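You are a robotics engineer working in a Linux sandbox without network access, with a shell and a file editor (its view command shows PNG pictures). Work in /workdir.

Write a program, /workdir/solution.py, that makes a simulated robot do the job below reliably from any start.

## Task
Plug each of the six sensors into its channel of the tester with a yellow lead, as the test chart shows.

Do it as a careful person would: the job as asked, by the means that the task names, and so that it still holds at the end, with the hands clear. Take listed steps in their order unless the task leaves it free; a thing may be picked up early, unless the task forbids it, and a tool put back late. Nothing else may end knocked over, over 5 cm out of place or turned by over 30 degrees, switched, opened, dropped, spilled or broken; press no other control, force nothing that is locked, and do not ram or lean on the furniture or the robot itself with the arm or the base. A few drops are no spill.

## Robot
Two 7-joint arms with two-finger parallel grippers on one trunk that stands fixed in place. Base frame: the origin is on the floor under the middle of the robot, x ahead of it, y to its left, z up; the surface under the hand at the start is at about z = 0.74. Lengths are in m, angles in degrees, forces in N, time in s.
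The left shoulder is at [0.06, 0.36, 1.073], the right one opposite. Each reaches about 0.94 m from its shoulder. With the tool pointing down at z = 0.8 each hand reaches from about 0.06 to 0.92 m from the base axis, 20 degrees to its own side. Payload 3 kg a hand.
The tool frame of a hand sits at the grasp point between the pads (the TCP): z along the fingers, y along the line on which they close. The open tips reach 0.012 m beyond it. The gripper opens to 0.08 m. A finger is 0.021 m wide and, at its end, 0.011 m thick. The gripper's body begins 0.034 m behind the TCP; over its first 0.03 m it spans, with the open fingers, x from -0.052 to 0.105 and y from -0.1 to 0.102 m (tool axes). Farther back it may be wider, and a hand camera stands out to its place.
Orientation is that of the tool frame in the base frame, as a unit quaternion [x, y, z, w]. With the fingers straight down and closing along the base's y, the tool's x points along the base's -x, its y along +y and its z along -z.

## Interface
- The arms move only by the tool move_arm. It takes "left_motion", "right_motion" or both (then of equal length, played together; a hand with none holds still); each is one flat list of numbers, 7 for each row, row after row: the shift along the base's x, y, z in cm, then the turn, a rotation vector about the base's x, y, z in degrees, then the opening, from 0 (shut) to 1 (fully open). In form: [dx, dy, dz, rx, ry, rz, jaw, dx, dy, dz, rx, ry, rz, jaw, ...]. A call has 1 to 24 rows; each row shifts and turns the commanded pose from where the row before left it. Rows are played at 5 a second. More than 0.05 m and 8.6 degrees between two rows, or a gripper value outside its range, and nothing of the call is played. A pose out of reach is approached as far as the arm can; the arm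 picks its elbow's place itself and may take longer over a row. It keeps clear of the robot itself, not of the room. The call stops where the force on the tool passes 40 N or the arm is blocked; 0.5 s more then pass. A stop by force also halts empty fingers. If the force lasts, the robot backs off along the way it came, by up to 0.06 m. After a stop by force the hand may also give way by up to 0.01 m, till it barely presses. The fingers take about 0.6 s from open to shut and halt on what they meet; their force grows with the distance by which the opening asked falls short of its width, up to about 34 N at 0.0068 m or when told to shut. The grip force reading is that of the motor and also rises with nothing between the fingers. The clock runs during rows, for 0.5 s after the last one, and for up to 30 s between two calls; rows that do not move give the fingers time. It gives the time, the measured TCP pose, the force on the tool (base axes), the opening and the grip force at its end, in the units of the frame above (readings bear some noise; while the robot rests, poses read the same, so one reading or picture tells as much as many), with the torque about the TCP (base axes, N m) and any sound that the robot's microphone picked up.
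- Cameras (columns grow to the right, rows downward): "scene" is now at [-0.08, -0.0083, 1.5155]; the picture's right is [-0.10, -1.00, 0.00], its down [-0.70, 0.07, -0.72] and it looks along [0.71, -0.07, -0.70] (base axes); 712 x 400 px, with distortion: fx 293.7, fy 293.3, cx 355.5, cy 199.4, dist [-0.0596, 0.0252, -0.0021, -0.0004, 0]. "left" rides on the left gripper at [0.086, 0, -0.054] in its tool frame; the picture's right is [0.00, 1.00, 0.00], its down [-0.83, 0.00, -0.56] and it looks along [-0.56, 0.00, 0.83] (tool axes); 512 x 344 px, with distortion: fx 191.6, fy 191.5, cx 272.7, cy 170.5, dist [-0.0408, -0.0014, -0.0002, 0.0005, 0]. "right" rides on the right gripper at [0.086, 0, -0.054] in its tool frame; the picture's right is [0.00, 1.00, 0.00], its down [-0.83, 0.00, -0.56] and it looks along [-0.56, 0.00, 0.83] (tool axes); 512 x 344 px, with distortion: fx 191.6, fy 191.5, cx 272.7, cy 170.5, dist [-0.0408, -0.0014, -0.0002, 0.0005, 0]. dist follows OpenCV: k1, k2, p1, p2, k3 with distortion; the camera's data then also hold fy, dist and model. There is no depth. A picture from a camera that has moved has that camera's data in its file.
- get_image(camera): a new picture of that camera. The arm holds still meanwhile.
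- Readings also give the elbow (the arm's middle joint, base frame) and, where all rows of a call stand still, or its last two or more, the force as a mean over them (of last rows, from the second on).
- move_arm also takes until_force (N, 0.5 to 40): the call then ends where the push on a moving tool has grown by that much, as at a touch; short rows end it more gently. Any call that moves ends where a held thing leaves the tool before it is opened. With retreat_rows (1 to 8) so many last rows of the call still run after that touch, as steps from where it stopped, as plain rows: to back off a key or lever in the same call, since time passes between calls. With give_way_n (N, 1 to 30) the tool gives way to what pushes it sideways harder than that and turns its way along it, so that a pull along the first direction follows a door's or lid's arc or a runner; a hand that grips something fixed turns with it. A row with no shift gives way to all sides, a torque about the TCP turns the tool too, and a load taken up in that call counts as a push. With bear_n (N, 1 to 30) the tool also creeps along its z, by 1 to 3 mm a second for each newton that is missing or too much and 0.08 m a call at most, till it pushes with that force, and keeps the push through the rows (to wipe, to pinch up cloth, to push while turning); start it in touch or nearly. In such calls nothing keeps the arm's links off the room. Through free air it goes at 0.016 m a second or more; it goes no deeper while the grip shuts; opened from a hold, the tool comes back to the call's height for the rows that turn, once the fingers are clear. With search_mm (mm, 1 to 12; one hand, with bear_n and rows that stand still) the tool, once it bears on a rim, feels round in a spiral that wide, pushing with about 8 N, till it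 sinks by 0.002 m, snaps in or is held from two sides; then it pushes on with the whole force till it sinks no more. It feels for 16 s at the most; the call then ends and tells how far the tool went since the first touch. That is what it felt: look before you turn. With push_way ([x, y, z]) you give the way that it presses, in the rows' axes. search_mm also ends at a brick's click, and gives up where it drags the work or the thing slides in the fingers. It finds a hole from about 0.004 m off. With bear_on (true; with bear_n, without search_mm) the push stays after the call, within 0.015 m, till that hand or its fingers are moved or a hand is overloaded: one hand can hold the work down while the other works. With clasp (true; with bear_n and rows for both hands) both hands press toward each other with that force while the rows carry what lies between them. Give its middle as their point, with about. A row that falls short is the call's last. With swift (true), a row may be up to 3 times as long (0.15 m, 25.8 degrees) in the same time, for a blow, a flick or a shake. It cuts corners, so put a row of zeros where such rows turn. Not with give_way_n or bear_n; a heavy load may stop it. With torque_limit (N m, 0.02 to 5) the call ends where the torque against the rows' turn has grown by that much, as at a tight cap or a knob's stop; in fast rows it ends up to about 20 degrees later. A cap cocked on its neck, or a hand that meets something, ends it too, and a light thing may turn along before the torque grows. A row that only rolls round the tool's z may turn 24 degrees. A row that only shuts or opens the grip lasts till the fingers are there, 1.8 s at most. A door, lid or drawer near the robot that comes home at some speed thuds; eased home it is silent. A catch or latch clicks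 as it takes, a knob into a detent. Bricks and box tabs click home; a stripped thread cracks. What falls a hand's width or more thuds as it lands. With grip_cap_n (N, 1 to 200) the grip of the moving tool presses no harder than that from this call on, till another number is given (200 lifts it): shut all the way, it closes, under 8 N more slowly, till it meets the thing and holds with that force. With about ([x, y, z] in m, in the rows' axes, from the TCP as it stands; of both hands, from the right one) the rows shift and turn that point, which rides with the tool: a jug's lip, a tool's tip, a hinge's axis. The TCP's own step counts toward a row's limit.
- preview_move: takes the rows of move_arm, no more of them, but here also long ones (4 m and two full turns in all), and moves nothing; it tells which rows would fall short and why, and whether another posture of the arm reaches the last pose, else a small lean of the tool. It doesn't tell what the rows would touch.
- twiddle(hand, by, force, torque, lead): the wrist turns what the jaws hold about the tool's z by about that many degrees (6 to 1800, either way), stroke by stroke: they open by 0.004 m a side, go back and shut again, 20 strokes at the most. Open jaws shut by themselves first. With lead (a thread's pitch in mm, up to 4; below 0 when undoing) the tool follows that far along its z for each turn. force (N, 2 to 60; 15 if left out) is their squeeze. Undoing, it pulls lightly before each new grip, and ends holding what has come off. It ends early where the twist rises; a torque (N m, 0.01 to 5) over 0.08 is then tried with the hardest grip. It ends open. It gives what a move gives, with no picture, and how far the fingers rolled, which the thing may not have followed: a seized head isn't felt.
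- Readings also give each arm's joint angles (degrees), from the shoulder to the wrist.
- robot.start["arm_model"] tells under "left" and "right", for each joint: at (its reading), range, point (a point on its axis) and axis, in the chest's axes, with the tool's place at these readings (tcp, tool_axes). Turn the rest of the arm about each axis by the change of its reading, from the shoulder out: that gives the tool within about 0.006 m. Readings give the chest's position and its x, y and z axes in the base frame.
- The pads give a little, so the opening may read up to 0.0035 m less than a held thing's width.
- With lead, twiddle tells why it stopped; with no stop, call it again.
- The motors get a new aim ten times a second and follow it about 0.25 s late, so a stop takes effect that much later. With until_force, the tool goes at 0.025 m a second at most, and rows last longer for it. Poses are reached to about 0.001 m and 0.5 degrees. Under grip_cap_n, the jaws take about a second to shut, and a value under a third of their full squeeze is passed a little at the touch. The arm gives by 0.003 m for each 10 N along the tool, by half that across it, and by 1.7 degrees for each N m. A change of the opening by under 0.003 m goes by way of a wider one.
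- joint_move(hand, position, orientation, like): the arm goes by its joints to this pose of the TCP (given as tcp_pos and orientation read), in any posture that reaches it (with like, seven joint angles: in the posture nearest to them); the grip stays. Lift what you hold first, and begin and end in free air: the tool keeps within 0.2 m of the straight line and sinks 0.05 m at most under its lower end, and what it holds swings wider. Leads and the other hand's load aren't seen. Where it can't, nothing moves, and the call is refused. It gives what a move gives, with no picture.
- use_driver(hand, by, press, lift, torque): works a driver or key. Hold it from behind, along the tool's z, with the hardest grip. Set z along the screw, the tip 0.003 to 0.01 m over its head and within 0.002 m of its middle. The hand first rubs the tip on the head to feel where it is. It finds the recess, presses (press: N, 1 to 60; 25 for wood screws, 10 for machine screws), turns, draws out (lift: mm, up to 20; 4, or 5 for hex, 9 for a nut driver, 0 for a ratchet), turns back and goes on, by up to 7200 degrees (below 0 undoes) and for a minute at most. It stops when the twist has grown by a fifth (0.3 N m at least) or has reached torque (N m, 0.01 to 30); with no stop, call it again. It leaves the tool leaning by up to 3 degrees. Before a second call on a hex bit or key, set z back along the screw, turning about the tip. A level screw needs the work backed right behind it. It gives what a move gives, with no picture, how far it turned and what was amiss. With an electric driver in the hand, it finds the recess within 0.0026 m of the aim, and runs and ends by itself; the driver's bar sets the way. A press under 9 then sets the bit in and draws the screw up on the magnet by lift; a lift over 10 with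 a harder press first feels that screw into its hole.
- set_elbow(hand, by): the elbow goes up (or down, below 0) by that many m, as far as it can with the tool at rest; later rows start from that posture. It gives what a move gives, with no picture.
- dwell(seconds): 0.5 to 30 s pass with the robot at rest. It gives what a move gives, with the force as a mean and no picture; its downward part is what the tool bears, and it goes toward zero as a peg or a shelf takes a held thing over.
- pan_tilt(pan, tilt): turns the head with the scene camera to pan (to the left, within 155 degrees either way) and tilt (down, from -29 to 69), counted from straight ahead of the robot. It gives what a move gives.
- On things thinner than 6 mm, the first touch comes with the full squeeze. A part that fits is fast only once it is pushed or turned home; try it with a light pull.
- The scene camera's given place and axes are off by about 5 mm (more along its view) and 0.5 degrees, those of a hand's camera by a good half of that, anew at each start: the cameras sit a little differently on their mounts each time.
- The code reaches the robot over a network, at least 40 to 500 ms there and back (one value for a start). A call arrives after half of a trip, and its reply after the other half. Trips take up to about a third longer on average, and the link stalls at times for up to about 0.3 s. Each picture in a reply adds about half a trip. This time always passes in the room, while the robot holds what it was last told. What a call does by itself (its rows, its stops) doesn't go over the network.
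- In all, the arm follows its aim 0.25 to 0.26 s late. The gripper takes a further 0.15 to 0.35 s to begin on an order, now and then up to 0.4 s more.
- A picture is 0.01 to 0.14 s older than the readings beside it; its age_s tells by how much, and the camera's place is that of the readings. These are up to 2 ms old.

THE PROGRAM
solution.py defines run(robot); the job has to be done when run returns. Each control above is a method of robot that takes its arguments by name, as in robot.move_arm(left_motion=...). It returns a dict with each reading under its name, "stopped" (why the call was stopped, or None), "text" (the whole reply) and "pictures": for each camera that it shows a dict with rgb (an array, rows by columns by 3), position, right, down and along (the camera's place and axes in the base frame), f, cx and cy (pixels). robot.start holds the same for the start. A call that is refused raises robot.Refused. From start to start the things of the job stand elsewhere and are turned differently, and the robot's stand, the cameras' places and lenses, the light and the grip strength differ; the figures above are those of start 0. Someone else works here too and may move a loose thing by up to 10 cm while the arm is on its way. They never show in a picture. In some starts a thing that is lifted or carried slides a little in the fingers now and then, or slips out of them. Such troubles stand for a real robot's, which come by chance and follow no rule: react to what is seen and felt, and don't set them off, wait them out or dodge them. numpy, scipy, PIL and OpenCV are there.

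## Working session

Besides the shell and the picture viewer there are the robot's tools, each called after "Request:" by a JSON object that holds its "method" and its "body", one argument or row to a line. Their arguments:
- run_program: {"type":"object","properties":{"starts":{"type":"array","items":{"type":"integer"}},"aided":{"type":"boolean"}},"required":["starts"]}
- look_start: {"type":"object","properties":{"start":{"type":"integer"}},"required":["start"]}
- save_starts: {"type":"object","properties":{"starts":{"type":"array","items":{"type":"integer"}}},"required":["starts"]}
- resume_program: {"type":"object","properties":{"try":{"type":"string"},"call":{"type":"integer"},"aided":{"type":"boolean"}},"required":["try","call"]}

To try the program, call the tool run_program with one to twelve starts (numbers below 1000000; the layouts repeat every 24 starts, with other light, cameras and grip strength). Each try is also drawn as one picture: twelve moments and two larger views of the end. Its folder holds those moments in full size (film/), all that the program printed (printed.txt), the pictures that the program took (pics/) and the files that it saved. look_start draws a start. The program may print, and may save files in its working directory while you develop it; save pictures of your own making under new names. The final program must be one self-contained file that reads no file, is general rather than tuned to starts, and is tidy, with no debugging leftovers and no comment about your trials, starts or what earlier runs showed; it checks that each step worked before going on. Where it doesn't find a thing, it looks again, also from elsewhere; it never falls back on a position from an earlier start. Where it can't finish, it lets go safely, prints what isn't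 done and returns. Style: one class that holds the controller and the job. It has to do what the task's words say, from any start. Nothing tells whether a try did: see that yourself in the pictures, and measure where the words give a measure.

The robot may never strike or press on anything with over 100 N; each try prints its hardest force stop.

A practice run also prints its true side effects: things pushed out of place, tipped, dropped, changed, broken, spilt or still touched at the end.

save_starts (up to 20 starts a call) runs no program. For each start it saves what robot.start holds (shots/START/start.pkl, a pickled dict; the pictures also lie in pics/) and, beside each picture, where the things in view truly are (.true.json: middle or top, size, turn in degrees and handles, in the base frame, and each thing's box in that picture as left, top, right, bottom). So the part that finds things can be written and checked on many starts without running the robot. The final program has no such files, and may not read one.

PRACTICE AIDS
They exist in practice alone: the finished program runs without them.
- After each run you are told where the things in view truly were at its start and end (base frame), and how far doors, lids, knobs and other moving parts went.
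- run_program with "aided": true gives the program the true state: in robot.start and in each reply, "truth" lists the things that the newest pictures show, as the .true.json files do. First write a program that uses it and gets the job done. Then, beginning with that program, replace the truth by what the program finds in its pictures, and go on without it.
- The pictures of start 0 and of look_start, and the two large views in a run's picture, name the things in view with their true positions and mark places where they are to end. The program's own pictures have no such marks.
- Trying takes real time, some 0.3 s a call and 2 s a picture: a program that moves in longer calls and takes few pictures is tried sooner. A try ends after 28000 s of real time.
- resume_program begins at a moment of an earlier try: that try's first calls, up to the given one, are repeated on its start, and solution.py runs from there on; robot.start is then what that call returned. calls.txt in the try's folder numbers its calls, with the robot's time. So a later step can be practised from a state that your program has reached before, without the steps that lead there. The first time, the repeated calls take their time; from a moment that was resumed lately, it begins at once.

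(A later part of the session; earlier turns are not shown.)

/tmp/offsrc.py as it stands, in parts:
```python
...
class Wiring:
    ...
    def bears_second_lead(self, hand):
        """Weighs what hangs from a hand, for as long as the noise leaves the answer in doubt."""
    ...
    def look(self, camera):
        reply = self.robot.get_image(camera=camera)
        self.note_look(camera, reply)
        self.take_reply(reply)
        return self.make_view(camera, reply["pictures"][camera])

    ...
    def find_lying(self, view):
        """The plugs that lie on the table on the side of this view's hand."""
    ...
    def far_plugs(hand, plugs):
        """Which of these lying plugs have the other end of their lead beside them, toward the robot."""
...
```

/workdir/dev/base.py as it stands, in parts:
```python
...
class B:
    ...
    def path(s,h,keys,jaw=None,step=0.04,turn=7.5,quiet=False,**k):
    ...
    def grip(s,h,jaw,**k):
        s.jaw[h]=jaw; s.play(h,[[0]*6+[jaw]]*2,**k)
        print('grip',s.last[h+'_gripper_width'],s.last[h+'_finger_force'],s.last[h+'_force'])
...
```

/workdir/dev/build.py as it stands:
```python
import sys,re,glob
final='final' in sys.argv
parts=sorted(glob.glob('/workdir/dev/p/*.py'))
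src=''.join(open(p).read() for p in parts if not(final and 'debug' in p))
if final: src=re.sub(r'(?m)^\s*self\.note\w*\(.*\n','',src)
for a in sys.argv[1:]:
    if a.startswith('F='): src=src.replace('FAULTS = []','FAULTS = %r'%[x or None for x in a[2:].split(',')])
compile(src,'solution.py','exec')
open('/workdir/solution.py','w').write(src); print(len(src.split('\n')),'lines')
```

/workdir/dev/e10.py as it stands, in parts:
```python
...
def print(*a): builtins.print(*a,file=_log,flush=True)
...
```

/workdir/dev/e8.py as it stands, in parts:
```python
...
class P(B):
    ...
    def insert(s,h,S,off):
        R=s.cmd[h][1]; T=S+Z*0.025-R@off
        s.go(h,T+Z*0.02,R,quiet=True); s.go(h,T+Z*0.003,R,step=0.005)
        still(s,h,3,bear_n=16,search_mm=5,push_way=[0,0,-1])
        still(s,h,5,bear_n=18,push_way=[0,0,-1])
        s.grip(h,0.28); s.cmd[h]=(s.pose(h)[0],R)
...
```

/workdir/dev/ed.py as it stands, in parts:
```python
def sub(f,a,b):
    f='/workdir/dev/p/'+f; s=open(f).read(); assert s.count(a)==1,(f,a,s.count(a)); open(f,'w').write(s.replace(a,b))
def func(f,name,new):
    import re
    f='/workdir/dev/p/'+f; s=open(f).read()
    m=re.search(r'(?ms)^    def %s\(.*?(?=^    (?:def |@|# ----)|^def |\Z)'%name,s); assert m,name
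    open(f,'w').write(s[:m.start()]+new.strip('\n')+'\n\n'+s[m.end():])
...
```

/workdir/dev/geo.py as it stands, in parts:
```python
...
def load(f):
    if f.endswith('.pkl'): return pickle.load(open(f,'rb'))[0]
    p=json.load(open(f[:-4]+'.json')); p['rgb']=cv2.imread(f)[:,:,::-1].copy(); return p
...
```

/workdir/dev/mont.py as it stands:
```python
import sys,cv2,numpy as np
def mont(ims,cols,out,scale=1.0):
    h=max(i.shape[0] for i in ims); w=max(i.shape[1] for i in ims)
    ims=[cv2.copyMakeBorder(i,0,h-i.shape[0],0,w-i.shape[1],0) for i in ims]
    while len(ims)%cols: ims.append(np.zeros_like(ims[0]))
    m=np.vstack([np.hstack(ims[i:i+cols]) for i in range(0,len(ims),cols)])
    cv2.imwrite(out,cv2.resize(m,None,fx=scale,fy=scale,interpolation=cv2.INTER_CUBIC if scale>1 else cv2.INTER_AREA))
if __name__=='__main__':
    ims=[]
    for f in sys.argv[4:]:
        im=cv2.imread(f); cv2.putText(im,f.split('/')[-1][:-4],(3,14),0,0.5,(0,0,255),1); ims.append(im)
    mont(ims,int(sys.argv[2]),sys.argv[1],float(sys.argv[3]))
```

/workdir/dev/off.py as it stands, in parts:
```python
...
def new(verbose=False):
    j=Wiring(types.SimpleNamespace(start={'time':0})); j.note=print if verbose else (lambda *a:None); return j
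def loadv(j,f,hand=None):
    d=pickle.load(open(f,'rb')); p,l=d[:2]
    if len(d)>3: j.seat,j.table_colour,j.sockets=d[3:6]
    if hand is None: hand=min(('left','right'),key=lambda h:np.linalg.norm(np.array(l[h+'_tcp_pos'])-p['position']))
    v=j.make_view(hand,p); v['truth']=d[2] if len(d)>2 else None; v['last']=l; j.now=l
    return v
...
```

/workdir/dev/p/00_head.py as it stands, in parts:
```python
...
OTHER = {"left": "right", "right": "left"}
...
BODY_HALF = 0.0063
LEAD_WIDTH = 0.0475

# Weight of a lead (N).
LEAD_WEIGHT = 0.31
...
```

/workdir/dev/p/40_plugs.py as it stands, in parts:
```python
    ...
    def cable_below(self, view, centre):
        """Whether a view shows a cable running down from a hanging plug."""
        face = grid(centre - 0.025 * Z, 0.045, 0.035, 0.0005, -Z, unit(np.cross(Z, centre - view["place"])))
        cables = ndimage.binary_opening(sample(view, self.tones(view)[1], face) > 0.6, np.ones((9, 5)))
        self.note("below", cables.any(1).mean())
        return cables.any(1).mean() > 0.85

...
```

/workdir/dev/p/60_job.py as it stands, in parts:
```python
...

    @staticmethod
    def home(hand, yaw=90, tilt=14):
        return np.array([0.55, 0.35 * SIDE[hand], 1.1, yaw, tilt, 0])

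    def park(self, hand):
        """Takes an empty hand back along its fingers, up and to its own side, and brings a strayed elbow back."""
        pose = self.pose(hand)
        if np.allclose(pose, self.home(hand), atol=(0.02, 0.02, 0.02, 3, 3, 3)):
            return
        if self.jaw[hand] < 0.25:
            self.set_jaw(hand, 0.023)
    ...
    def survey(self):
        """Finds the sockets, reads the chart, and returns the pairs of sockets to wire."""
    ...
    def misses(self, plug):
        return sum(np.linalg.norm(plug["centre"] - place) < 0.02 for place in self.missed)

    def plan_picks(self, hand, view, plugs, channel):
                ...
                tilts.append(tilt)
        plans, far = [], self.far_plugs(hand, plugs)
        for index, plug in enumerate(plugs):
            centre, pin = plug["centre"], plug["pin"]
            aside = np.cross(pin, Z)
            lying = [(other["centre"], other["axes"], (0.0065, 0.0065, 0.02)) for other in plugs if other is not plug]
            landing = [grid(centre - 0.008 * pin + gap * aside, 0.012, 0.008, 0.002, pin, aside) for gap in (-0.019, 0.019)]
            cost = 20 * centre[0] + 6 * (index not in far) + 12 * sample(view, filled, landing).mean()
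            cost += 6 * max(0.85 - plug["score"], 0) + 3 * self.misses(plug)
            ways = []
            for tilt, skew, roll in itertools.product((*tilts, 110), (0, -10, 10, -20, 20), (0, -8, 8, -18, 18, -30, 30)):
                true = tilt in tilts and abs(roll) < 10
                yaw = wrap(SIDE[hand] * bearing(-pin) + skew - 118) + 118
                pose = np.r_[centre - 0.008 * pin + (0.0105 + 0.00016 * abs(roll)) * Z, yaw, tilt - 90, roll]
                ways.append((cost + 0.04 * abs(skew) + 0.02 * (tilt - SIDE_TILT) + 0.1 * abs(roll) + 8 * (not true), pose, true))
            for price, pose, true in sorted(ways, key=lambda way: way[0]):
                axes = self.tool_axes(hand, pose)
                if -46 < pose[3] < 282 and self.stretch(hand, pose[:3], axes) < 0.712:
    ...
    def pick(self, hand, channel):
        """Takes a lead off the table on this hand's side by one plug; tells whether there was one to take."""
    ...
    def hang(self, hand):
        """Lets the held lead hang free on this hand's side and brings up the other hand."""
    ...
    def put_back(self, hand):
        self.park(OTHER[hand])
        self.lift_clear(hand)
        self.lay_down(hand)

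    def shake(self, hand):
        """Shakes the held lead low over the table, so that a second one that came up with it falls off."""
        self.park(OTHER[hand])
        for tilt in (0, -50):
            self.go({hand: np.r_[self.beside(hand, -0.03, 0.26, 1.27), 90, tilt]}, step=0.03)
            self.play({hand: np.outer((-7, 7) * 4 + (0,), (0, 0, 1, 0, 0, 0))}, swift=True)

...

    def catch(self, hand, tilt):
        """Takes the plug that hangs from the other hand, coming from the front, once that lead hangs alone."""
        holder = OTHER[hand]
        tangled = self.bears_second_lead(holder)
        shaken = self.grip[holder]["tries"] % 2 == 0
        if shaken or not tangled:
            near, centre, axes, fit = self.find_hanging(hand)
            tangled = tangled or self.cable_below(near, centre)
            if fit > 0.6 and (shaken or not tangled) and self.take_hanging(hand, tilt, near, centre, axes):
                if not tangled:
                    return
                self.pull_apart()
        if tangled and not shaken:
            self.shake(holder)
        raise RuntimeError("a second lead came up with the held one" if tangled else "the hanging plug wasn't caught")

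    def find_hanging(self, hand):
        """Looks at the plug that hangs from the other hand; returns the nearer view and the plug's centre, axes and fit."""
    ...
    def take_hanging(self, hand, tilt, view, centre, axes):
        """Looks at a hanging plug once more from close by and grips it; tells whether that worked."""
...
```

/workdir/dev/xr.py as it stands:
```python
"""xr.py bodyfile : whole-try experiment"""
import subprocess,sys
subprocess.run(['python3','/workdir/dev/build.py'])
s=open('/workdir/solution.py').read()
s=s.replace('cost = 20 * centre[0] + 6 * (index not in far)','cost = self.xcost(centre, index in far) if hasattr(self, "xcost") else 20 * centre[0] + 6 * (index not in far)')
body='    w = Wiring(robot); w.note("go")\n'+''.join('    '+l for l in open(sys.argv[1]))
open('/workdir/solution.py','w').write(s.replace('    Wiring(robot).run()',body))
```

```bash
cd /workdir; ls runs | tail -30; ls runs/040_start* | head -40; grep -h "plans\|variant" runs/040_*/log.txt runs/040_*/printed.txt | cut -c1-420
```

```text
030_start2118
030_start2119
030_start2142
030_start2143
030_start2166
030_start2167
031_start2119
032_start2046
032_start2070
032_start2071
032_start2095
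032_start2119
032_start2143
033_start2119
034_start2119
035_start2070
036_start2070
037_start2070
038_start2070
039_start2037
039_start2070
039_start2071
040_start2046
040_start2070
040_start2094
040_start2095
040_start2118
040_start2119
040_start2142
040_start2143
runs/040_start2046:
calls.txt
film
film.png
log.txt
p000.pkl
p001.pkl
p002.pkl
p003.pkl
p004.pkl
p005.pkl
p006.pkl
p007.pkl
p008.pkl
p009.pkl
p010.pkl
p011.pkl
p012.pkl
pics
printed.txt
solution.py

runs/040_start2070:
calls.txt
film
film.png
log.txt
p000.pkl
p001.pkl
p002.pkl
p003.pkl
p004.pkl
p005.pkl
p006.pkl
p007.pkl
p008.pkl
p009.pkl
p010.pkl
p011.pkl
p012.pkl
  51.7 plans [(0.1, array([0.7234, 0.2006]), 0.99, array([ 59., -31.,   0.]), True), (1.7, array([0.6342, 0.2297]), 0.99, array([ 96., -31.,   0.]), True), (3.0, array([0.8116, 0.2139]), 1.0, array([ 94., -31.,  -8.]), True), (6.8, array([0.6824, 0.2253]), 0.99, array([ 66., -31.,   0.]), True), (6.9, array([0.7656, 0.2   ]), 0.95, array([ 89., -31.,   0.]), True), (8.7, array([0.5871, 0.227 ]), 0.97, array([ 97., -3
  49.8 plans [(0.1, array([0.7242, 0.201 ]), 0.99, array([ 60., -31.,   0.]), True), (1.7, array([0.6342, 0.2307]), 0.97, array([ 95., -31.,   0.]), True), (3.1, array([0.8134, 0.2143]), 1.0, array([ 94., -31.,  -8.]), True), (6.7, array([0.6831, 0.2256]), 0.99, array([ 67., -31.,   0.]), True), (6.9, array([0.7669, 0.2004]), 1.0, array([ 88., -31.,   0.]), True), (8.7, array([0.586 , 0.2284]), 0.98, array([ 94., -31
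  55.6 plans [(0.1, array([0.7258, 0.1994]), 0.99, array([ 60., -31.,   0.]), True), (1.7, array([0.6359, 0.2299]), 0.98, array([ 95., -31.,   0.]), True), (3.1, array([0.8142, 0.2128]), 1.0, array([ 94., -31.,  -8.]), True), (6.7, array([0.6847, 0.2244]), 0.98, array([ 67., -31.,   0.]), True), (7.0, array([0.7678, 0.1987]), 0.99, array([ 88., -31.,   0.]), True), (8.6, array([0.5883, 0.2271]), 0.98, array([ 95., -3
  54.1 plans [(0.5, array([0.7227, 0.1613]), 0.99, array([114., -31.,   0.]), True), (1.1, array([0.6628, 0.2174]), 0.93, array([ 98., -31.,   0.]), True), (1.9, array([0.815 , 0.2059]), 1.0, array([ 91., -31.,   0.]), True), (6.9, array([0.7674, 0.2052]), 1.0, array([ 92., -31.,   0.]), True), (8.1, array([0.6154, 0.2108]), 0.99, array([100., -31.,   0.]), True)] 6
  54.4 plans [(0.1, array([0.7236, 0.1989]), 0.99, array([ 59., -31.,   0.]), True), (1.7, array([0.6343, 0.2291]), 0.99, array([ 95., -31.,   0.]), True), (3.0, array([0.8121, 0.2119]), 1.0, array([ 94., -31.,  -8.]), True), (6.7, array([0.6829, 0.2239]), 0.97, array([ 66., -31.,   0.]), True), (6.9, array([0.7662, 0.1982]), 1.0, array([ 89., -31.,   0.]), True), (8.7, array([0.5871, 0.2255]), 0.99, array([ 95., -31
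  54.1 plans [(0.5, array([0.7236, 0.1598]), 0.98, array([113., -31.,   0.]), True), (1.1, array([0.6633, 0.2169]), 0.99, array([ 96., -31.,   0.]), True), (1.9, array([0.8164, 0.2044]), 1.0, array([ 91., -31.,   0.]), True), (7.0, array([0.7688, 0.2042]), 0.99, array([ 92., -31.,   0.]), True), (8.1, array([0.6162, 0.2102]), 0.99, array([ 99., -31.,   0.]), True)] 6
  56.6 plans [(0.1, array([0.7245, 0.201 ]), 0.99, array([ 60., -31.,   0.]), True), (1.7, array([0.6343, 0.2309]), 0.99, array([ 95., -31.,   0.]), True), (3.1, array([0.8134, 0.2145]), 1.0, array([ 94., -31.,  -8.]), True), (6.7, array([0.6835, 0.2256]), 0.98, array([ 67., -31.,   0.]), True), (6.9, array([0.7673, 0.2002]), 1.0, array([ 89., -31.,   0.]), True), (8.7, array([0.5866, 0.2279]), 0.97, array([ 95., -31
  50.9 plans [(0.5, array([0.723 , 0.1587]), 0.98, array([114., -31.,   0.]), True), (1.1, array([0.6628, 0.216 ]), 0.95, array([ 95., -31.,   0.]), True), (1.9, array([0.8154, 0.2034]), 1.0, array([ 91., -31.,   0.]), True), (7.0, array([0.7678, 0.2027]), 1.0, array([ 91., -31.,   0.]), True), (8.1, array([0.6165, 0.2093]), 1.0, array([100., -31.,   0.]), True)] 6
variant 1 [0.861, 0.893, 1.019, 1.296]
variant 1 [0.863, 0.888, 1.016, 1.297]
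variant 1 [0.862, 0.892, 1.019, 1.296]
variant 1 [0.934, 1.296]
variant 1 [0.868, 0.897, 1.022, 1.299]
variant 1 [0.938, 1.297]
variant 1 [0.863, 0.893, 1.019, 1.296]
variant 1 [0.941, 1.298]
```

```bash
cd /workdir; grep -n "pic" runs/040_start2046/log.txt | cut -c1-80; python3 - <<'E'
import pickle,cv2,sys,numpy as np
sys.path.insert(0,'dev')
from mont import mont
ims=[]
for r in ('040_start2046','040_start2095'):
    im=pickle.load(open(f'runs/{r}/p010.pkl','rb'))[0]['rgb'][:,:,::-1].copy()
    ims.append(cv2.resize(im,None,fx=2.0,fy=2.0,interpolation=cv2.INTER_CUBIC))
mont(ims,1,'v/a.png',1.0)
E
```

```text
4:   9.4   pic 0 left []
5:   9.4   pic 1 right []
7:  11.7   pic 2 left []
8:  11.7   pic 3 right []
10:  14.5   pic 4 left []
11:  14.5   pic 5 right []
14:  22.8   pic 6 left []
15:  22.8   pic 7 right []
19:  33.6   pic 8 left []
20:  33.6   pic 9 right []
30:  51.7   pic 10 left []
35:  57.9   pic 11 left []
48: 101.9   pic 12 right [([0.652, 0.197, 1.019], -150.0, 29), ([0.66, 0.178, 1.
```

View /workdir/v/a.png

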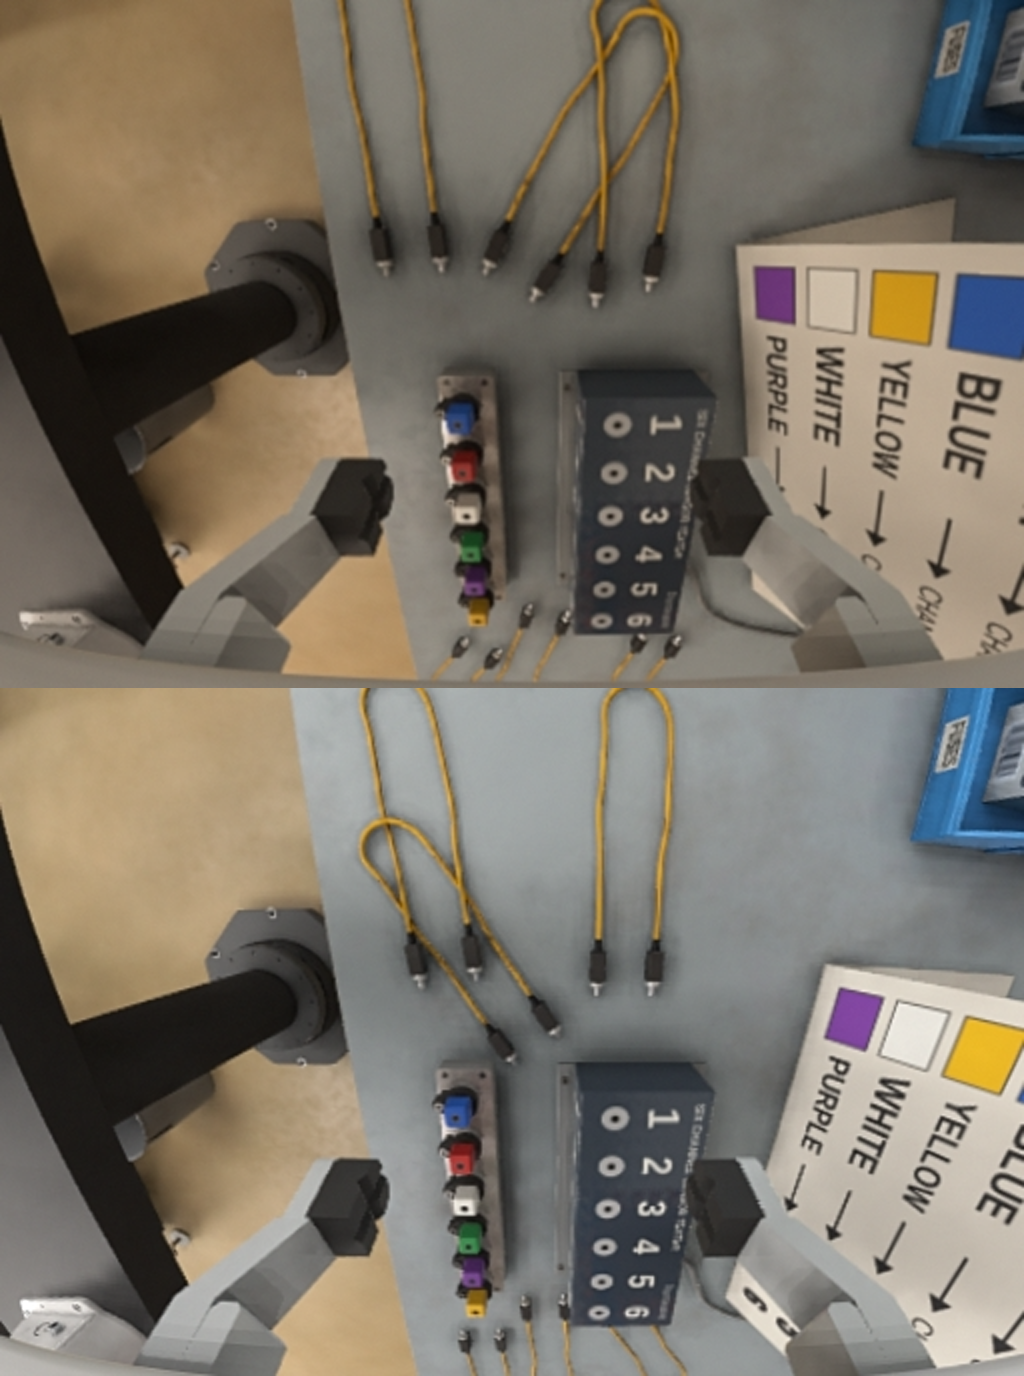

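```bash
cd /workdir/dev; cat > x5.txt <<'E'
import random
target = random.SystemRandom().choice([0.812, 0.766, 0.682])
w.xcost = lambda c, far: 300 * abs(c[0] - target)
w.survey()
w.pick("left", 2)
w.hang("left")
two = w.bears_second_lead("left"); w.look("right")
print("target", target, two, sorted(t["centre"][2] for t in w.truth if t["name"] == "test plug" and t["centre"][2] > 0.76))
E
python3 xr.py x5.txt
```

```text
1211 lines
```

Request:
{"method": "run_program", "body": {
  "starts": [2190,2214,2238,2262,2286,2310,2334,2358,2382,2406,2430,2454],
  "aided": true
}}

```text
start 2190: the program ran to its end; ended at 88 s after 38 calls; force stops 0; side effects: tw lead a is still touched; picture: runs/041_start2190/film.png
truly, at the start (base frame, m): test lead middle [0.602, 0.345, 0.743]; test plug middle [0.585, 0.226, 0.747], turned 100.0 degrees; test plug middle [0.633, 0.229, 0.747], turned 79.0 degrees; test lead middle [0.762, 0.313, 0.744]; test plug middle [0.681, 0.225, 0.747], turned 140.0 degrees; test plug middle [0.722, 0.2, 0.747], turned 177.0 degrees; test lead middle [0.788, 0.322, 0.746]; test plug middle [0.766, 0.198, 0.747], turned 88.0 degrees; test plug middle [0.812, 0.213, 0.747], turned 111.0 degrees; test lead middle [0.571, -0.4, 0.743]; test plug middle [0.61, -0.287, 0.747], turned -97.0 degrees; test plug middle [0.651, -0.311, 0.747], turned -126.0 degrees; test lead middle [0.689, -0.343, 0.743]; test plug middle [0.698, -0.224, 0.747], turned -100.0 degrees; test plug middle [0.744, -0.237, 0.747], turned -119.0 degrees; test lead middle [0.835, -0.395, 0.743]
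truly, at the end (base frame, m): test lead middle [0.602, 0.345, 0.743]; test plug middle [0.585, 0.226, 0.747], turned 100.0 degrees; test plug middle [0.633, 0.229, 0.747], turned 79.0 degrees; test lead middle [0.718, 0.366, 0.755]; test plug middle [0.692, 0.245, 0.747], turned 173.0 degrees; test plug middle [0.716, 0.258, 0.747], turned 161.0 degrees; test lead middle [0.657, 0.242, 1.148]; test plug middle [0.66, 0.177, 1.295], turned 89.0 degrees; test plug middle [0.671, 0.247, 0.938], turned -108.0 degrees; test lead middle [0.571, -0.4, 0.743]; test plug middle [0.61, -0.287, 0.747], turned -97.0 degrees; test plug middle [0.651, -0.311, 0.747], turned -126.0 degrees; test lead middle [0.689, -0.343, 0.743]; test plug middle [0.698, -0.224, 0.747], turned -100.0 degrees; test plug middle [0.744, -0.237, 0.747], turned -119.0 degrees; test lead middle [0.835, -0.395, 0.743]
target 0.766 False [0.938, 1.295]

start 2214: the program ran to its end; ended at 87 s after 39 calls; force stops 0; side effects: tw lead a is still touched; picture: runs/041_start2214/film.png
truly, at the start (base frame, m): test lead middle [0.602, 0.345, 0.743]; test plug middle [0.585, 0.226, 0.747], turned 100.0 degrees; test plug middle [0.633, 0.229, 0.747], turned 79.0 degrees; test lead middle [0.762, 0.313, 0.744]; test plug middle [0.681, 0.225, 0.747], turned 140.0 degrees; test plug middle [0.722, 0.2, 0.747], turned 177.0 degrees; test lead middle [0.788, 0.322, 0.746]; test plug middle [0.766, 0.198, 0.747], turned 88.0 degrees; test plug middle [0.812, 0.213, 0.747], turned 111.0 degrees; test lead middle [0.571, -0.4, 0.743]; test plug middle [0.61, -0.287, 0.747], turned -97.0 degrees; test plug middle [0.651, -0.311, 0.747], turned -126.0 degrees; test lead middle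 [0.689, -0.343, 0.743]; test plug middle [0.698, -0.224, 0.747], turned -100.0 degrees; test plug middle [0.744, -0.237, 0.747], turned -119.0 degrees; test lead middle [0.835, -0.395, 0.743]
truly, at the end (base frame, m): test lead middle [0.602, 0.345, 0.743]; test plug middle [0.585, 0.226, 0.747], turned 100.0 degrees; test plug middle [0.633, 0.229, 0.747], turned 79.0 degrees; test lead middle [0.656, 0.239, 1.148]; test plug middle [0.66, 0.178, 1.298], turned 88.0 degrees; test plug middle [0.666, 0.237, 0.937], turned -110.0 degrees; test lead middle [0.733, 0.306, 0.745]; test plug middle [0.782, 0.198, 0.747], turned -64.0 degrees; test plug middle [0.806, 0.224, 0.747], turned 143.0 degrees; test lead middle [0.571, -0.4, 0.743]; test plug middle [0.61, -0.287, 0.747], turned -97.0 degrees; test plug middle [0.651, -0.311, 0.747], turned -126.0 degrees; test lead middle [0.689, -0.343, 0.743]; test plug middle [0.698, -0.224, 0.747], turned -100.0 degrees; test plug middle [0.744, -0.237, 0.747], turned -119.0 degrees; test lead middle [0.835, -0.395, 0.743]
target 0.682 False [0.937, 1.298]

start 2238: the program ran to its end; ended at 79 s after 38 calls; force stops 0; side effects: tw lead b is still touched; picture: runs/041_start2238/film.png
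truly, at the start (base frame, m): test lead middle [0.602, 0.345, 0.743]; test plug middle [0.585, 0.226, 0.747], turned 100.0 degrees; test plug middle [0.633, 0.229, 0.747], turned 79.0 degrees; test lead middle [0.762, 0.313, 0.744]; test plug middle [0.681, 0.225, 0.747], turned 140.0 degrees; test plug middle [0.722, 0.2, 0.747], turned 177.0 degrees; test lead middle [0.788, 0.322, 0.746]; test plug middle [0.766, 0.198, 0.747], turned 88.0 degrees; test plug middle [0.812, 0.213, 0.747], turned 111.0 degrees; test lead middle [0.571, -0.4, 0.743]; test plug middle [0.61, -0.287, 0.747], turned -97.0 degrees; test plug middle [0.651, -0.311, 0.747], turned -126.0 degrees; test lead middle [0.689, -0.343, 0.743]; test plug middle [0.698, -0.224, 0.747], turned -100.0 degrees; test plug middle [0.744, -0.237, 0.747], turned -119.0 degrees; test lead middle [0.835, -0.395, 0.743]
truly, at the end (base frame, m): test lead middle [0.602, 0.345, 0.743]; test plug middle [0.585, 0.226, 0.747], turned 100.0 degrees; test plug middle [0.633, 0.229, 0.747], turned 79.0 degrees; test lead middle [0.666, 0.371, 0.744]; test plug middle [0.692, 0.264, 0.747], turned -85.0 degrees; test plug middle [0.713, 0.262, 0.748], turned 119.0 degrees; test lead middle [0.666, 0.243, 1.147]; test plug middle [0.653, 0.25, 0.936], turned -78.0 degrees; test plug middle [0.66, 0.178, 1.296], turned 97.0 degrees; test lead middle [0.571, -0.4, 0.743]; test plug middle [0.61, -0.287, 0.747], turned -97.0 degrees; test plug middle [0.651, -0.311, 0.747], turned -126.0 degrees; test lead middle [0.689, -0.343, 0.743]; test plug middle [0.698, -0.224, 0.747], turned -100.0 degrees; test plug middle [0.744, -0.237, 0.747], turned -119.0 degrees; test lead middle [0.835, -0.395, 0.743]
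target 0.812 False [0.936, 1.296]

start 2262: the program ran to its end; ended at 79 s after 38 calls; force stops 0; side effects: tw lead b is still touched; picture: runs/041_start2262/film.png
truly, at the start (base frame, m): test lead middle [0.602, 0.345, 0.743]; test plug middle [0.585, 0.226, 0.747], turned 100.0 degrees; test plug middle [0.633, 0.229, 0.747], turned 79.0 degrees; test lead middle [0.762, 0.313, 0.744]; test plug middle [0.681, 0.225, 0.747], turned 140.0 degrees; test plug middle [0.722, 0.2, 0.747], turned 177.0 degrees; test lead middle [0.788, 0.322, 0.746]; test plug middle [0.766, 0.198, 0.747], turned 88.0 degrees; test plug middle [0.812, 0.213, 0.747], turned 111.0 degrees; test lead middle [0.571, -0.4, 0.743]; test plug middle [0.61, -0.287, 0.747], turned -97.0 degrees; test plug middle [0.651, -0.311, 0.747], turned -126.0 degrees; test lead middle [0.689, -0.343, 0.743]; test plug middle [0.698, -0.224, 0.747], turned -100.0 degrees; test plug middle [0.744, -0.237, 0.747], turned -119.0 degrees; test lead middle [0.835, -0.395, 0.743]
truly, at the end (base frame, m): test lead middle [0.602, 0.345, 0.743]; test plug middle [0.585, 0.226, 0.747], turned 100.0 degrees; test plug middle [0.633, 0.229, 0.747], turned 79.0 degrees; test lead middle [0.669, 0.38, 0.744]; test plug middle [0.688, 0.274, 0.747], turned -88.0 degrees; test plug middle [0.715, 0.268, 0.748], turned 117.0 degrees; test lead middle [0.666, 0.244, 1.148]; test plug middle [0.653, 0.25, 0.937], turned -75.0 degrees; test plug middle [0.66, 0.179, 1.297], turned 90.0 degrees; test lead middle [0.571, -0.4, 0.743]; test plug middle [0.61, -0.287, 0.747], turned -97.0 degrees; test plug middle [0.651, -0.311, 0.747], turned -126.0 degrees; test lead middle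 [0.689, -0.343, 0.743]; test plug middle [0.698, -0.224, 0.747], turned -100.0 degrees; test plug middle [0.744, -0.237, 0.747], turned -119.0 degrees; test lead middle [0.835, -0.395, 0.743]
target 0.812 False [0.937, 1.297]

start 2286: the program ran to its end; ended at 86 s after 38 calls; force stops 0; side effects: tw lead b is still touched; picture: runs/041_start2286/film.png
truly, at the start (base frame, m): test lead middle [0.602, 0.345, 0.743]; test plug middle [0.585, 0.226, 0.747], turned 100.0 degrees; test plug middle [0.633, 0.229, 0.747], turned 79.0 degrees; test lead middle [0.762, 0.313, 0.744]; test plug middle [0.681, 0.225, 0.747], turned 140.0 degrees; test plug middle [0.722, 0.2, 0.747], turned 177.0 degrees; test lead middle [0.788, 0.322, 0.746]; test plug middle [0.766, 0.198, 0.747], turned 88.0 degrees; test plug middle [0.812, 0.213, 0.747], turned 111.0 degrees; test lead middle [0.571, -0.4, 0.743]; test plug middle [0.61, -0.287, 0.747], turned -97.0 degrees; test plug middle [0.651, -0.311, 0.747], turned -126.0 degrees; test lead middle [0.689, -0.343, 0.743]; test plug middle [0.698, -0.224, 0.747], turned -100.0 degrees; test plug middle [0.744, -0.237, 0.747], turned -119.0 degrees; test lead middle [0.835, -0.395, 0.743]
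truly, at the end (base frame, m): test lead middle [0.602, 0.345, 0.743]; test plug middle [0.585, 0.226, 0.747], turned 100.0 degrees; test plug middle [0.633, 0.229, 0.747], turned 79.0 degrees; test lead middle [0.638, 0.421, 0.755]; test plug middle [0.696, 0.319, 0.747], turned -158.0 degrees; test plug middle [0.681, 0.313, 0.747], turned -155.0 degrees; test lead middle [0.666, 0.24, 1.144]; test plug middle [0.653, 0.246, 0.933], turned -75.0 degrees; test plug middle [0.661, 0.176, 1.292], turned 93.0 degrees; test lead middle [0.571, -0.4, 0.743]; test plug middle [0.61, -0.287, 0.747], turned -97.0 degrees; test plug middle [0.651, -0.311, 0.747], turned -126.0 degrees; test lead middle [0.689, -0.343, 0.743]; test plug middle [0.698, -0.224, 0.747], turned -100.0 degrees; test plug middle [0.744, -0.237, 0.747], turned -119.0 degrees; test lead middle [0.835, -0.395, 0.743]
target 0.812 False [0.933, 1.292]

start 2310: the program ran to its end; ended at 89 s after 38 calls; force stops 0; side effects: tw lead b is still touched; picture: runs/041_start2310/film.png
truly, at the start (base frame, m): test lead middle [0.602, 0.345, 0.743]; test plug middle [0.585, 0.226, 0.747], turned 100.0 degrees; test plug middle [0.633, 0.229, 0.747], turned 79.0 degrees; test lead middle [0.762, 0.313, 0.744]; test plug middle [0.681, 0.225, 0.747], turned 140.0 degrees; test plug middle [0.722, 0.2, 0.747], turned 177.0 degrees; test lead middle [0.788, 0.322, 0.746]; test plug middle [0.766, 0.198, 0.747], turned 88.0 degrees; test plug middle [0.812, 0.213, 0.747], turned 111.0 degrees; test lead middle [0.571, -0.4, 0.743]; test plug middle [0.61, -0.287, 0.747], turned -97.0 degrees; test plug middle [0.651, -0.311, 0.747], turned -126.0 degrees; test lead middle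 [0.689, -0.343, 0.743]; test plug middle [0.698, -0.224, 0.747], turned -100.0 degrees; test plug middle [0.744, -0.237, 0.747], turned -119.0 degrees; test lead middle [0.835, -0.395, 0.743]
truly, at the end (base frame, m): test lead middle [0.602, 0.345, 0.743]; test plug middle [0.585, 0.226, 0.747], turned 109.0 degrees; test plug middle [0.633, 0.229, 0.747], turned 69.0 degrees; test lead middle [0.607, 0.391, 0.758]; test plug middle [0.674, 0.295, 0.747], turned -149.0 degrees; test plug middle [0.689, 0.311, 0.747], turned -133.0 degrees; test lead middle [0.665, 0.241, 1.146]; test plug middle [0.654, 0.247, 0.934], turned -78.0 degrees; test plug middle [0.66, 0.176, 1.293], turned 93.0 degrees; test lead middle [0.571, -0.4, 0.743]; test plug middle [0.61, -0.287, 0.747], turned -97.0 degrees; test plug middle [0.651, -0.311, 0.747], turned -126.0 degrees; test lead middle [0.689, -0.343, 0.743]; test plug middle [0.698, -0.224, 0.747], turned -100.0 degrees; test plug middle [0.744, -0.237, 0.747], turned -119.0 degrees; test lead middle [0.835, -0.395, 0.743]
target 0.812 False [0.934, 1.293]

start 2334: the program ran to its end; ended at 104 s after 39 calls; force stops 0; side effects: tw lead a is still touched; picture: runs/041_start2334/film.png
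truly, at the start (base frame, m): test lead middle [0.602, 0.345, 0.743]; test plug middle [0.585, 0.226, 0.747], turned 100.0 degrees; test plug middle [0.633, 0.229, 0.747], turned 79.0 degrees; test lead middle [0.762, 0.313, 0.744]; test plug middle [0.681, 0.225, 0.747], turned 140.0 degrees; test plug middle [0.722, 0.2, 0.747], turned 177.0 degrees; test lead middle [0.788, 0.322, 0.746]; test plug middle [0.766, 0.198, 0.747], turned 88.0 degrees; test plug middle [0.812, 0.213, 0.747], turned 111.0 degrees; test lead middle [0.571, -0.4, 0.743]; test plug middle [0.61, -0.287, 0.747], turned -97.0 degrees; test plug middle [0.651, -0.311, 0.747], turned -126.0 degrees; test lead middle [0.689, -0.343, 0.743]; test plug middle [0.698, -0.224, 0.747], turned -100.0 degrees; test plug middle [0.744, -0.237, 0.747], turned -119.0 degrees; test lead middle [0.835, -0.395, 0.743]
truly, at the end (base frame, m): test lead middle [0.602, 0.345, 0.743]; test plug middle [0.585, 0.226, 0.747], turned 100.0 degrees; test plug middle [0.633, 0.229, 0.747], turned 79.0 degrees; test lead middle [0.727, 0.359, 0.756]; test plug middle [0.689, 0.24, 0.747], turned 164.0 degrees; test plug middle [0.711, 0.254, 0.747], turned 159.0 degrees; test lead middle [0.657, 0.243, 1.151]; test plug middle [0.66, 0.177, 1.298], turned 89.0 degrees; test plug middle [0.669, 0.249, 0.94], turned -107.0 degrees; test lead middle [0.571, -0.4, 0.743]; test plug middle [0.61, -0.287, 0.747], turned -97.0 degrees; test plug middle [0.651, -0.311, 0.747], turned -126.0 degrees; test lead middle [0.689, -0.343, 0.743]; test plug middle [0.698, -0.224, 0.747], turned -100.0 degrees; test plug middle [0.744, -0.237, 0.747], turned -119.0 degrees; test lead middle [0.835, -0.395, 0.743]
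target 0.766 False [0.94, 1.298]

start 2358: the program ran to its end; ended at 81 s after 38 calls; force stops 0; side effects: tw lead b is still touched; picture: runs/041_start2358/film.png
truly, at the start (base frame, m): test lead middle [0.602, 0.345, 0.743]; test plug middle [0.585, 0.226, 0.747], turned 100.0 degrees; test plug middle [0.633, 0.229, 0.747], turned 79.0 degrees; test lead middle [0.762, 0.313, 0.744]; test plug middle [0.681, 0.225, 0.747], turned 140.0 degrees; test plug middle [0.722, 0.2, 0.747], turned 177.0 degrees; test lead middle [0.788, 0.322, 0.746]; test plug middle [0.766, 0.198, 0.747], turned 88.0 degrees; test plug middle [0.812, 0.213, 0.747], turned 111.0 degrees; test lead middle [0.571, -0.4, 0.743]; test plug middle [0.61, -0.287, 0.747], turned -97.0 degrees; test plug middle [0.651, -0.311, 0.747], turned -126.0 degrees; test lead middle [0.689, -0.343, 0.743]; test plug middle [0.698, -0.224, 0.747], turned -100.0 degrees; test plug middle [0.744, -0.237, 0.747], turned -119.0 degrees; test lead middle [0.835, -0.395, 0.743]
truly, at the end (base frame, m): test lead middle [0.602, 0.345, 0.743]; test plug middle [0.585, 0.226, 0.747], turned 100.0 degrees; test plug middle [0.633, 0.229, 0.747], turned 79.0 degrees; test lead middle [0.677, 0.352, 0.744]; test plug middle [0.687, 0.241, 0.747], turned -63.0 degrees; test plug middle [0.713, 0.237, 0.747], turned 112.0 degrees; test lead middle [0.665, 0.241, 1.148]; test plug middle [0.653, 0.247, 0.936], turned -74.0 degrees; test plug middle [0.661, 0.177, 1.295], turned 89.0 degrees; test lead middle [0.571, -0.4, 0.743]; test plug middle [0.61, -0.287, 0.747], turned -97.0 degrees; test plug middle [0.651, -0.311, 0.747], turned -126.0 degrees; test lead middle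 [0.689, -0.343, 0.743]; test plug middle [0.698, -0.224, 0.747], turned -100.0 degrees; test plug middle [0.744, -0.237, 0.747], turned -119.0 degrees; test lead middle [0.835, -0.395, 0.743]
target 0.812 False [0.936, 1.295]

start 2382: the program ran to its end; ended at 88 s after 38 calls; force stops 0; side effects: tw lead a is still touched; picture: runs/041_start2382/film.png
truly, at the start (base frame, m): test lead middle [0.602, 0.345, 0.743]; test plug middle [0.585, 0.226, 0.747], turned 100.0 degrees; test plug middle [0.633, 0.229, 0.747], turned 79.0 degrees; test lead middle [0.762, 0.313, 0.744]; test plug middle [0.681, 0.225, 0.747], turned 140.0 degrees; test plug middle [0.722, 0.2, 0.747], turned 177.0 degrees; test lead middle [0.788, 0.322, 0.746]; test plug middle [0.766, 0.198, 0.747], turned 88.0 degrees; test plug middle [0.812, 0.213, 0.747], turned 111.0 degrees; test lead middle [0.571, -0.4, 0.743]; test plug middle [0.61, -0.287, 0.747], turned -97.0 degrees; test plug middle [0.651, -0.311, 0.747], turned -126.0 degrees; test lead middle [0.689, -0.343, 0.743]; test plug middle [0.698, -0.224, 0.747], turned -100.0 degrees; test plug middle [0.744, -0.237, 0.747], turned -119.0 degrees; test lead middle [0.835, -0.395, 0.743]
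truly, at the end (base frame, m): test lead middle [0.602, 0.345, 0.743]; test plug middle [0.585, 0.226, 0.747], turned 100.0 degrees; test plug middle [0.633, 0.229, 0.747], turned 79.0 degrees; test lead middle [0.723, 0.345, 0.759]; test plug middle [0.686, 0.223, 0.752], turned 165.0 degrees; test plug middle [0.695, 0.254, 0.747], turned -173.0 degrees; test lead middle [0.658, 0.241, 1.15]; test plug middle [0.661, 0.175, 1.297], turned 90.0 degrees; test plug middle [0.67, 0.246, 0.939], turned -108.0 degrees; test lead middle [0.571, -0.4, 0.743]; test plug middle [0.61, -0.287, 0.747], turned -97.0 degrees; test plug middle [0.651, -0.311, 0.747], turned -126.0 degrees; test lead middle [0.689, -0.343, 0.743]; test plug middle [0.698, -0.224, 0.747], turned -100.0 degrees; test plug middle [0.744, -0.237, 0.747], turned -119.0 degrees; test lead middle [0.835, -0.395, 0.743]
target 0.766 False [0.939, 1.297]

start 2406: the program ran to its end; ended at 93 s after 39 calls; force stops 0; side effects: tw lead b is still touched; picture: runs/041_start2406/film.png
truly, at the start (base frame, m): test lead middle [0.602, 0.345, 0.743]; test plug middle [0.585, 0.226, 0.747], turned 100.0 degrees; test plug middle [0.633, 0.229, 0.747], turned 79.0 degrees; test lead middle [0.762, 0.313, 0.744]; test plug middle [0.681, 0.225, 0.747], turned 140.0 degrees; test plug middle [0.722, 0.2, 0.747], turned 177.0 degrees; test lead middle [0.788, 0.322, 0.746]; test plug middle [0.766, 0.198, 0.747], turned 88.0 degrees; test plug middle [0.812, 0.213, 0.747], turned 111.0 degrees; test lead middle [0.571, -0.4, 0.743]; test plug middle [0.61, -0.287, 0.747], turned -97.0 degrees; test plug middle [0.651, -0.311, 0.747], turned -126.0 degrees; test lead middle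 [0.689, -0.343, 0.743]; test plug middle [0.698, -0.224, 0.747], turned -100.0 degrees; test plug middle [0.744, -0.237, 0.747], turned -119.0 degrees; test lead middle [0.835, -0.395, 0.743]
truly, at the end (base frame, m): test lead middle [0.602, 0.345, 0.743]; test plug middle [0.585, 0.226, 0.747], turned 100.0 degrees; test plug middle [0.633, 0.229, 0.747], turned 79.0 degrees; test lead middle [0.676, 0.366, 0.744]; test plug middle [0.698, 0.259, 0.747], turned -87.0 degrees; test plug middle [0.719, 0.253, 0.748], turned 115.0 degrees; test lead middle [0.664, 0.238, 1.147]; test plug middle [0.652, 0.243, 0.936], turned -74.0 degrees; test plug middle [0.66, 0.175, 1.294], turned 90.0 degrees; test lead middle [0.571, -0.4, 0.743]; test plug middle [0.61, -0.287, 0.747], turned -97.0 degrees; test plug middle [0.651, -0.311, 0.747], turned -126.0 degrees; test lead middle [0.689, -0.343, 0.743]; test plug middle [0.698, -0.224, 0.747], turned -100.0 degrees; test plug middle [0.744, -0.237, 0.747], turned -119.0 degrees; test lead middle [0.835, -0.395, 0.743]
target 0.812 False [0.936, 1.294]

start 2430: the program ran to its end; ended at 82 s after 38 calls; force stops 0; side effects: tw lead b is still touched; picture: runs/041_start2430/film.png
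truly, at the start (base frame, m): test lead middle [0.602, 0.345, 0.743]; test plug middle [0.585, 0.226, 0.747], turned 100.0 degrees; test plug middle [0.633, 0.229, 0.747], turned 79.0 degrees; test lead middle [0.762, 0.313, 0.744]; test plug middle [0.681, 0.225, 0.747], turned 140.0 degrees; test plug middle [0.722, 0.2, 0.747], turned 177.0 degrees; test lead middle [0.788, 0.322, 0.746]; test plug middle [0.766, 0.198, 0.747], turned 88.0 degrees; test plug middle [0.812, 0.213, 0.747], turned 111.0 degrees; test lead middle [0.571, -0.4, 0.743]; test plug middle [0.61, -0.287, 0.747], turned -97.0 degrees; test plug middle [0.651, -0.311, 0.747], turned -126.0 degrees; test lead middle [0.689, -0.343, 0.743]; test plug middle [0.698, -0.224, 0.747], turned -100.0 degrees; test plug middle [0.744, -0.237, 0.747], turned -119.0 degrees; test lead middle [0.835, -0.395, 0.743]
truly, at the end (base frame, m): test lead middle [0.602, 0.345, 0.743]; test plug middle [0.585, 0.226, 0.747], turned 100.0 degrees; test plug middle [0.633, 0.229, 0.747], turned 79.0 degrees; test lead middle [0.687, 0.358, 0.764]; test plug middle [0.692, 0.259, 0.752], turned -178.0 degrees; test plug middle [0.71, 0.233, 0.747], turned -170.0 degrees; test lead middle [0.663, 0.242, 1.146]; test plug middle [0.65, 0.248, 0.934], turned -72.0 degrees; test plug middle [0.659, 0.177, 1.295], turned 89.0 degrees; test lead middle [0.571, -0.4, 0.743]; test plug middle [0.61, -0.287, 0.747], turned -97.0 degrees; test plug middle [0.651, -0.311, 0.747], turned -126.0 degrees; test lead middle [0.689, -0.343, 0.743]; test plug middle [0.698, -0.224, 0.747], turned -100.0 degrees; test plug middle [0.744, -0.237, 0.747], turned -119.0 degrees; test lead middle [0.835, -0.395, 0.743]
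target 0.812 False [0.934, 1.295]

start 2454: the program ran to its end; ended at 81 s after 38 calls; force stops 0; side effects: tw lead a is still touched; picture: runs/041_start2454/film.png
truly, at the start (base frame, m): test lead middle [0.602, 0.345, 0.743]; test plug middle [0.585, 0.226, 0.747], turned 100.0 degrees; test plug middle [0.633, 0.229, 0.747], turned 79.0 degrees; test lead middle [0.762, 0.313, 0.744]; test plug middle [0.681, 0.225, 0.747], turned 140.0 degrees; test plug middle [0.722, 0.2, 0.747], turned 177.0 degrees; test lead middle [0.788, 0.322, 0.746]; test plug middle [0.766, 0.198, 0.747], turned 88.0 degrees; test plug middle [0.812, 0.213, 0.747], turned 111.0 degrees; test lead middle [0.571, -0.4, 0.743]; test plug middle [0.61, -0.287, 0.747], turned -97.0 degrees; test plug middle [0.651, -0.311, 0.747], turned -126.0 degrees; test lead middle [0.689, -0.343, 0.743]; test plug middle [0.698, -0.224, 0.747], turned -100.0 degrees; test plug middle [0.744, -0.237, 0.747], turned -119.0 degrees; test lead middle [0.835, -0.395, 0.743]
truly, at the end (base frame, m): test lead middle [0.602, 0.345, 0.743]; test plug middle [0.585, 0.226, 0.747], turned 100.0 degrees; test plug middle [0.633, 0.229, 0.747], turned 79.0 degrees; test lead middle [0.742, 0.339, 0.755]; test plug middle [0.691, 0.228, 0.747], turned 157.0 degrees; test plug middle [0.712, 0.233, 0.747], turned 158.0 degrees; test lead middle [0.659, 0.244, 1.149]; test plug middle [0.66, 0.178, 1.297], turned 91.0 degrees; test plug middle [0.672, 0.249, 0.939], turned -110.0 degrees; test lead middle [0.571, -0.4, 0.743]; test plug middle [0.61, -0.287, 0.747], turned -97.0 degrees; test plug middle [0.651, -0.311, 0.747], turned -126.0 degrees; test lead middle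 [0.689, -0.343, 0.743]; test plug middle [0.698, -0.224, 0.747], turned -100.0 degrees; test plug middle [0.744, -0.237, 0.747], turned -119.0 degrees; test lead middle [0.835, -0.395, 0.743]
target 0.766 False [0.939, 1.297]
```

```bash
cd /workdir/dev; cp -r p p_041; python3 - <<'E'
from ed import *
import re
s=open('p/60_job.py').read()
m=re.search(r'(?ms)^    def pull_apart\(.*?(?=^    def )',s); s=s[:m.start()]+s[m.end():]
open('p/60_job.py','w').write(s)
func(J,'catch','''
    def catch(self, hand, tilt):
        """Takes the plug that hangs from the other hand, coming from the front, provided that lead hangs alone."""
        holder = OTHER[hand]
        if not self.bears_second_lead(holder):
            near, centre, axes, fit = self.find_hanging(hand)
            if not self.cable_below(near, centre):
                if fit < 0.6 or not self.take_hanging(hand, tilt, near, centre, axes):
                    raise RuntimeError("the hanging plug wasn't caught")
                return
        if self.grip[holder]["tries"] == 1:
            self.shake(holder)
        else:
            self.put_back(holder)
        raise RuntimeError("a second lead came up with the held one")
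''')
s=open('p/40_plugs.py').read()
s+='''    @staticmethod
    def free_run(plug, plugs):
        """How far the cable of a lying plug runs, up to a leg's length, before it meets that of another one."""
        steps = np.arange(0, LEAD_LEG, 0.003)
        own = plug["centre"] - np.outer(steps, plug["pin"])
        others = [other["centre"] - step * other["pin"] for other in plugs if other is not plug for step in steps]
        near = np.linalg.norm(own[:, None] - np.reshape(others, (-1, 3)), axis=-1) < 0.005
        return steps[near.any(1)].min(initial=LEAD_LEG)

'''
open('p/40_plugs.py','w').write(s)
sub('00_head.py','LEAD_WIDTH = 0.0475\n','LEAD_WIDTH = 0.0475\nLEAD_LEG = 0.16\n')
sub(J,'''            cost += 6 * max(0.85 - plug["score"], 0) + 3 * self.misses(plug)
''','''            cost += 6 * max(0.85 - plug["score"], 0) + 3 * self.misses(plug) - 50 * self.free_run(plug, plugs)
''')
E
python3 build.py; cat off.py | head -40; ls ../runs | sed 's/_.*//' | uniq -c | tr '\n' ';'
```

```text
1206 lines
import sys,glob,pickle,cv2,json,numpy as np,time,os,types
sys.path.insert(0,'/workdir/dev')
from mont import mont
np.set_printoptions(precision=4, suppress=True, linewidth=170, legacy='1.25')
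src=''.join(open(p).read() for p in sorted(glob.glob('/workdir/dev/p/*.py')))
open('/tmp/offsrc.py','w').write(src)
exec(compile(src,'/tmp/offsrc.py','exec'),globals())
def new(verbose=False):
    j=Wiring(types.SimpleNamespace(start={'time':0})); j.note=print if verbose else (lambda *a:None); return j
def loadv(j,f,hand=None):
    d=pickle.load(open(f,'rb')); p,l=d[:2]
    if len(d)>3: j.seat,j.table_colour,j.sockets=d[3:6]
    if hand is None: hand=min(('left','right'),key=lambda h:np.linalg.norm(np.array(l[h+'_tcp_pos'])-p['position']))
    v=j.make_view(hand,p); v['truth']=d[2] if len(d)>2 else None; v['last']=l; j.now=l
    return v
RUNS=sorted(glob.glob('/workdir/runs/01[67]_*'))
      1 004;      1 005;      1 006;      1 007;      1 008;      1 009;      1 010;      1 011;      6 013;      6 014;      1 015;     12 016;     12 017;      3 018;      4 019;      8 020;     12 021;     12 022;     12 023;      1 024;      1 025;      6 026;      1 027;      6 028;      6 029;      6 030;      1 031;      6 032;      1 033;      1 034;      1 035;      1 036;      1 037;      1 038;      3 039;      8 040;     12 041;
```

```bash
cd /workdir/dev; cat > t26.py <<'E'
from off import *
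import re
done=set()
for d in sorted(glob.glob('/workdir/runs/02[0-3]_*'),reverse=True):
    lay=int(d.split('start')[1])%24
    if lay in done: continue
    L=open(d+'/log.txt').read().split('\n')
    pics=[re.search(r'pic (\d+) (\w+)',L[i-1]).groups() for i,l in enumerate(L) if ' plans ' in l and 'pic' in L[i-1]]
    if len(pics)<2: continue
    done.add(lay)
    for hand in ('left','right'):
        n=[p for p in pics if p[1]==hand][0][0]
        j=new(); v=loadv(j,d+'/p%03d.pkl'%int(n),hand)
        plugs=sorted(j.find_lying(v),key=lambda p:p['centre'][0])
        far=j.far_plugs(hand,plugs)
        fr=[j.free_run(p,plugs) for p in plugs]
        cost=[20*p['centre'][0]+6*(i not in far) for i,p in enumerate(plugs)]
        a=np.argmin(cost); b=np.argmin(np.array(cost)-50*np.array(fr))
        if min(fr)<0.16: print(lay,hand,d[-13:],n,[(round(p['centre'][0],3),'F' if i in far else 'n',round(f*100)) for i,(p,f) in enumerate(zip(plugs,fr))],a,b,'CHANGED' if a!=b else '')
print(len(done))
E
OMP_NUM_THREADS=1 python3 t26.py
```

```text
Traceback (most recent call last):
  File "/workdir/dev/t26.py", line 14, in <module>
    plugs=sorted(j.find_lying(v),key=lambda p:p['centre'][0])
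                 ~~~~~~~~~~~~^^^
  File "/tmp/offsrc.py", line 578, in find_lying
    centres = points[(black > 0.55) & (self.clearance(points) > 0.004)]
                                       ~~~~~~~~~~~~~~^^^^^^^^
  File "/tmp/offsrc.py", line 670, in clearance
    for middle, axes, half in boxes or self.obstacles()]
        ^^^^^^^^^^^^^^^^^^
TypeError: cannot unpack non-iterable NoneType object
```

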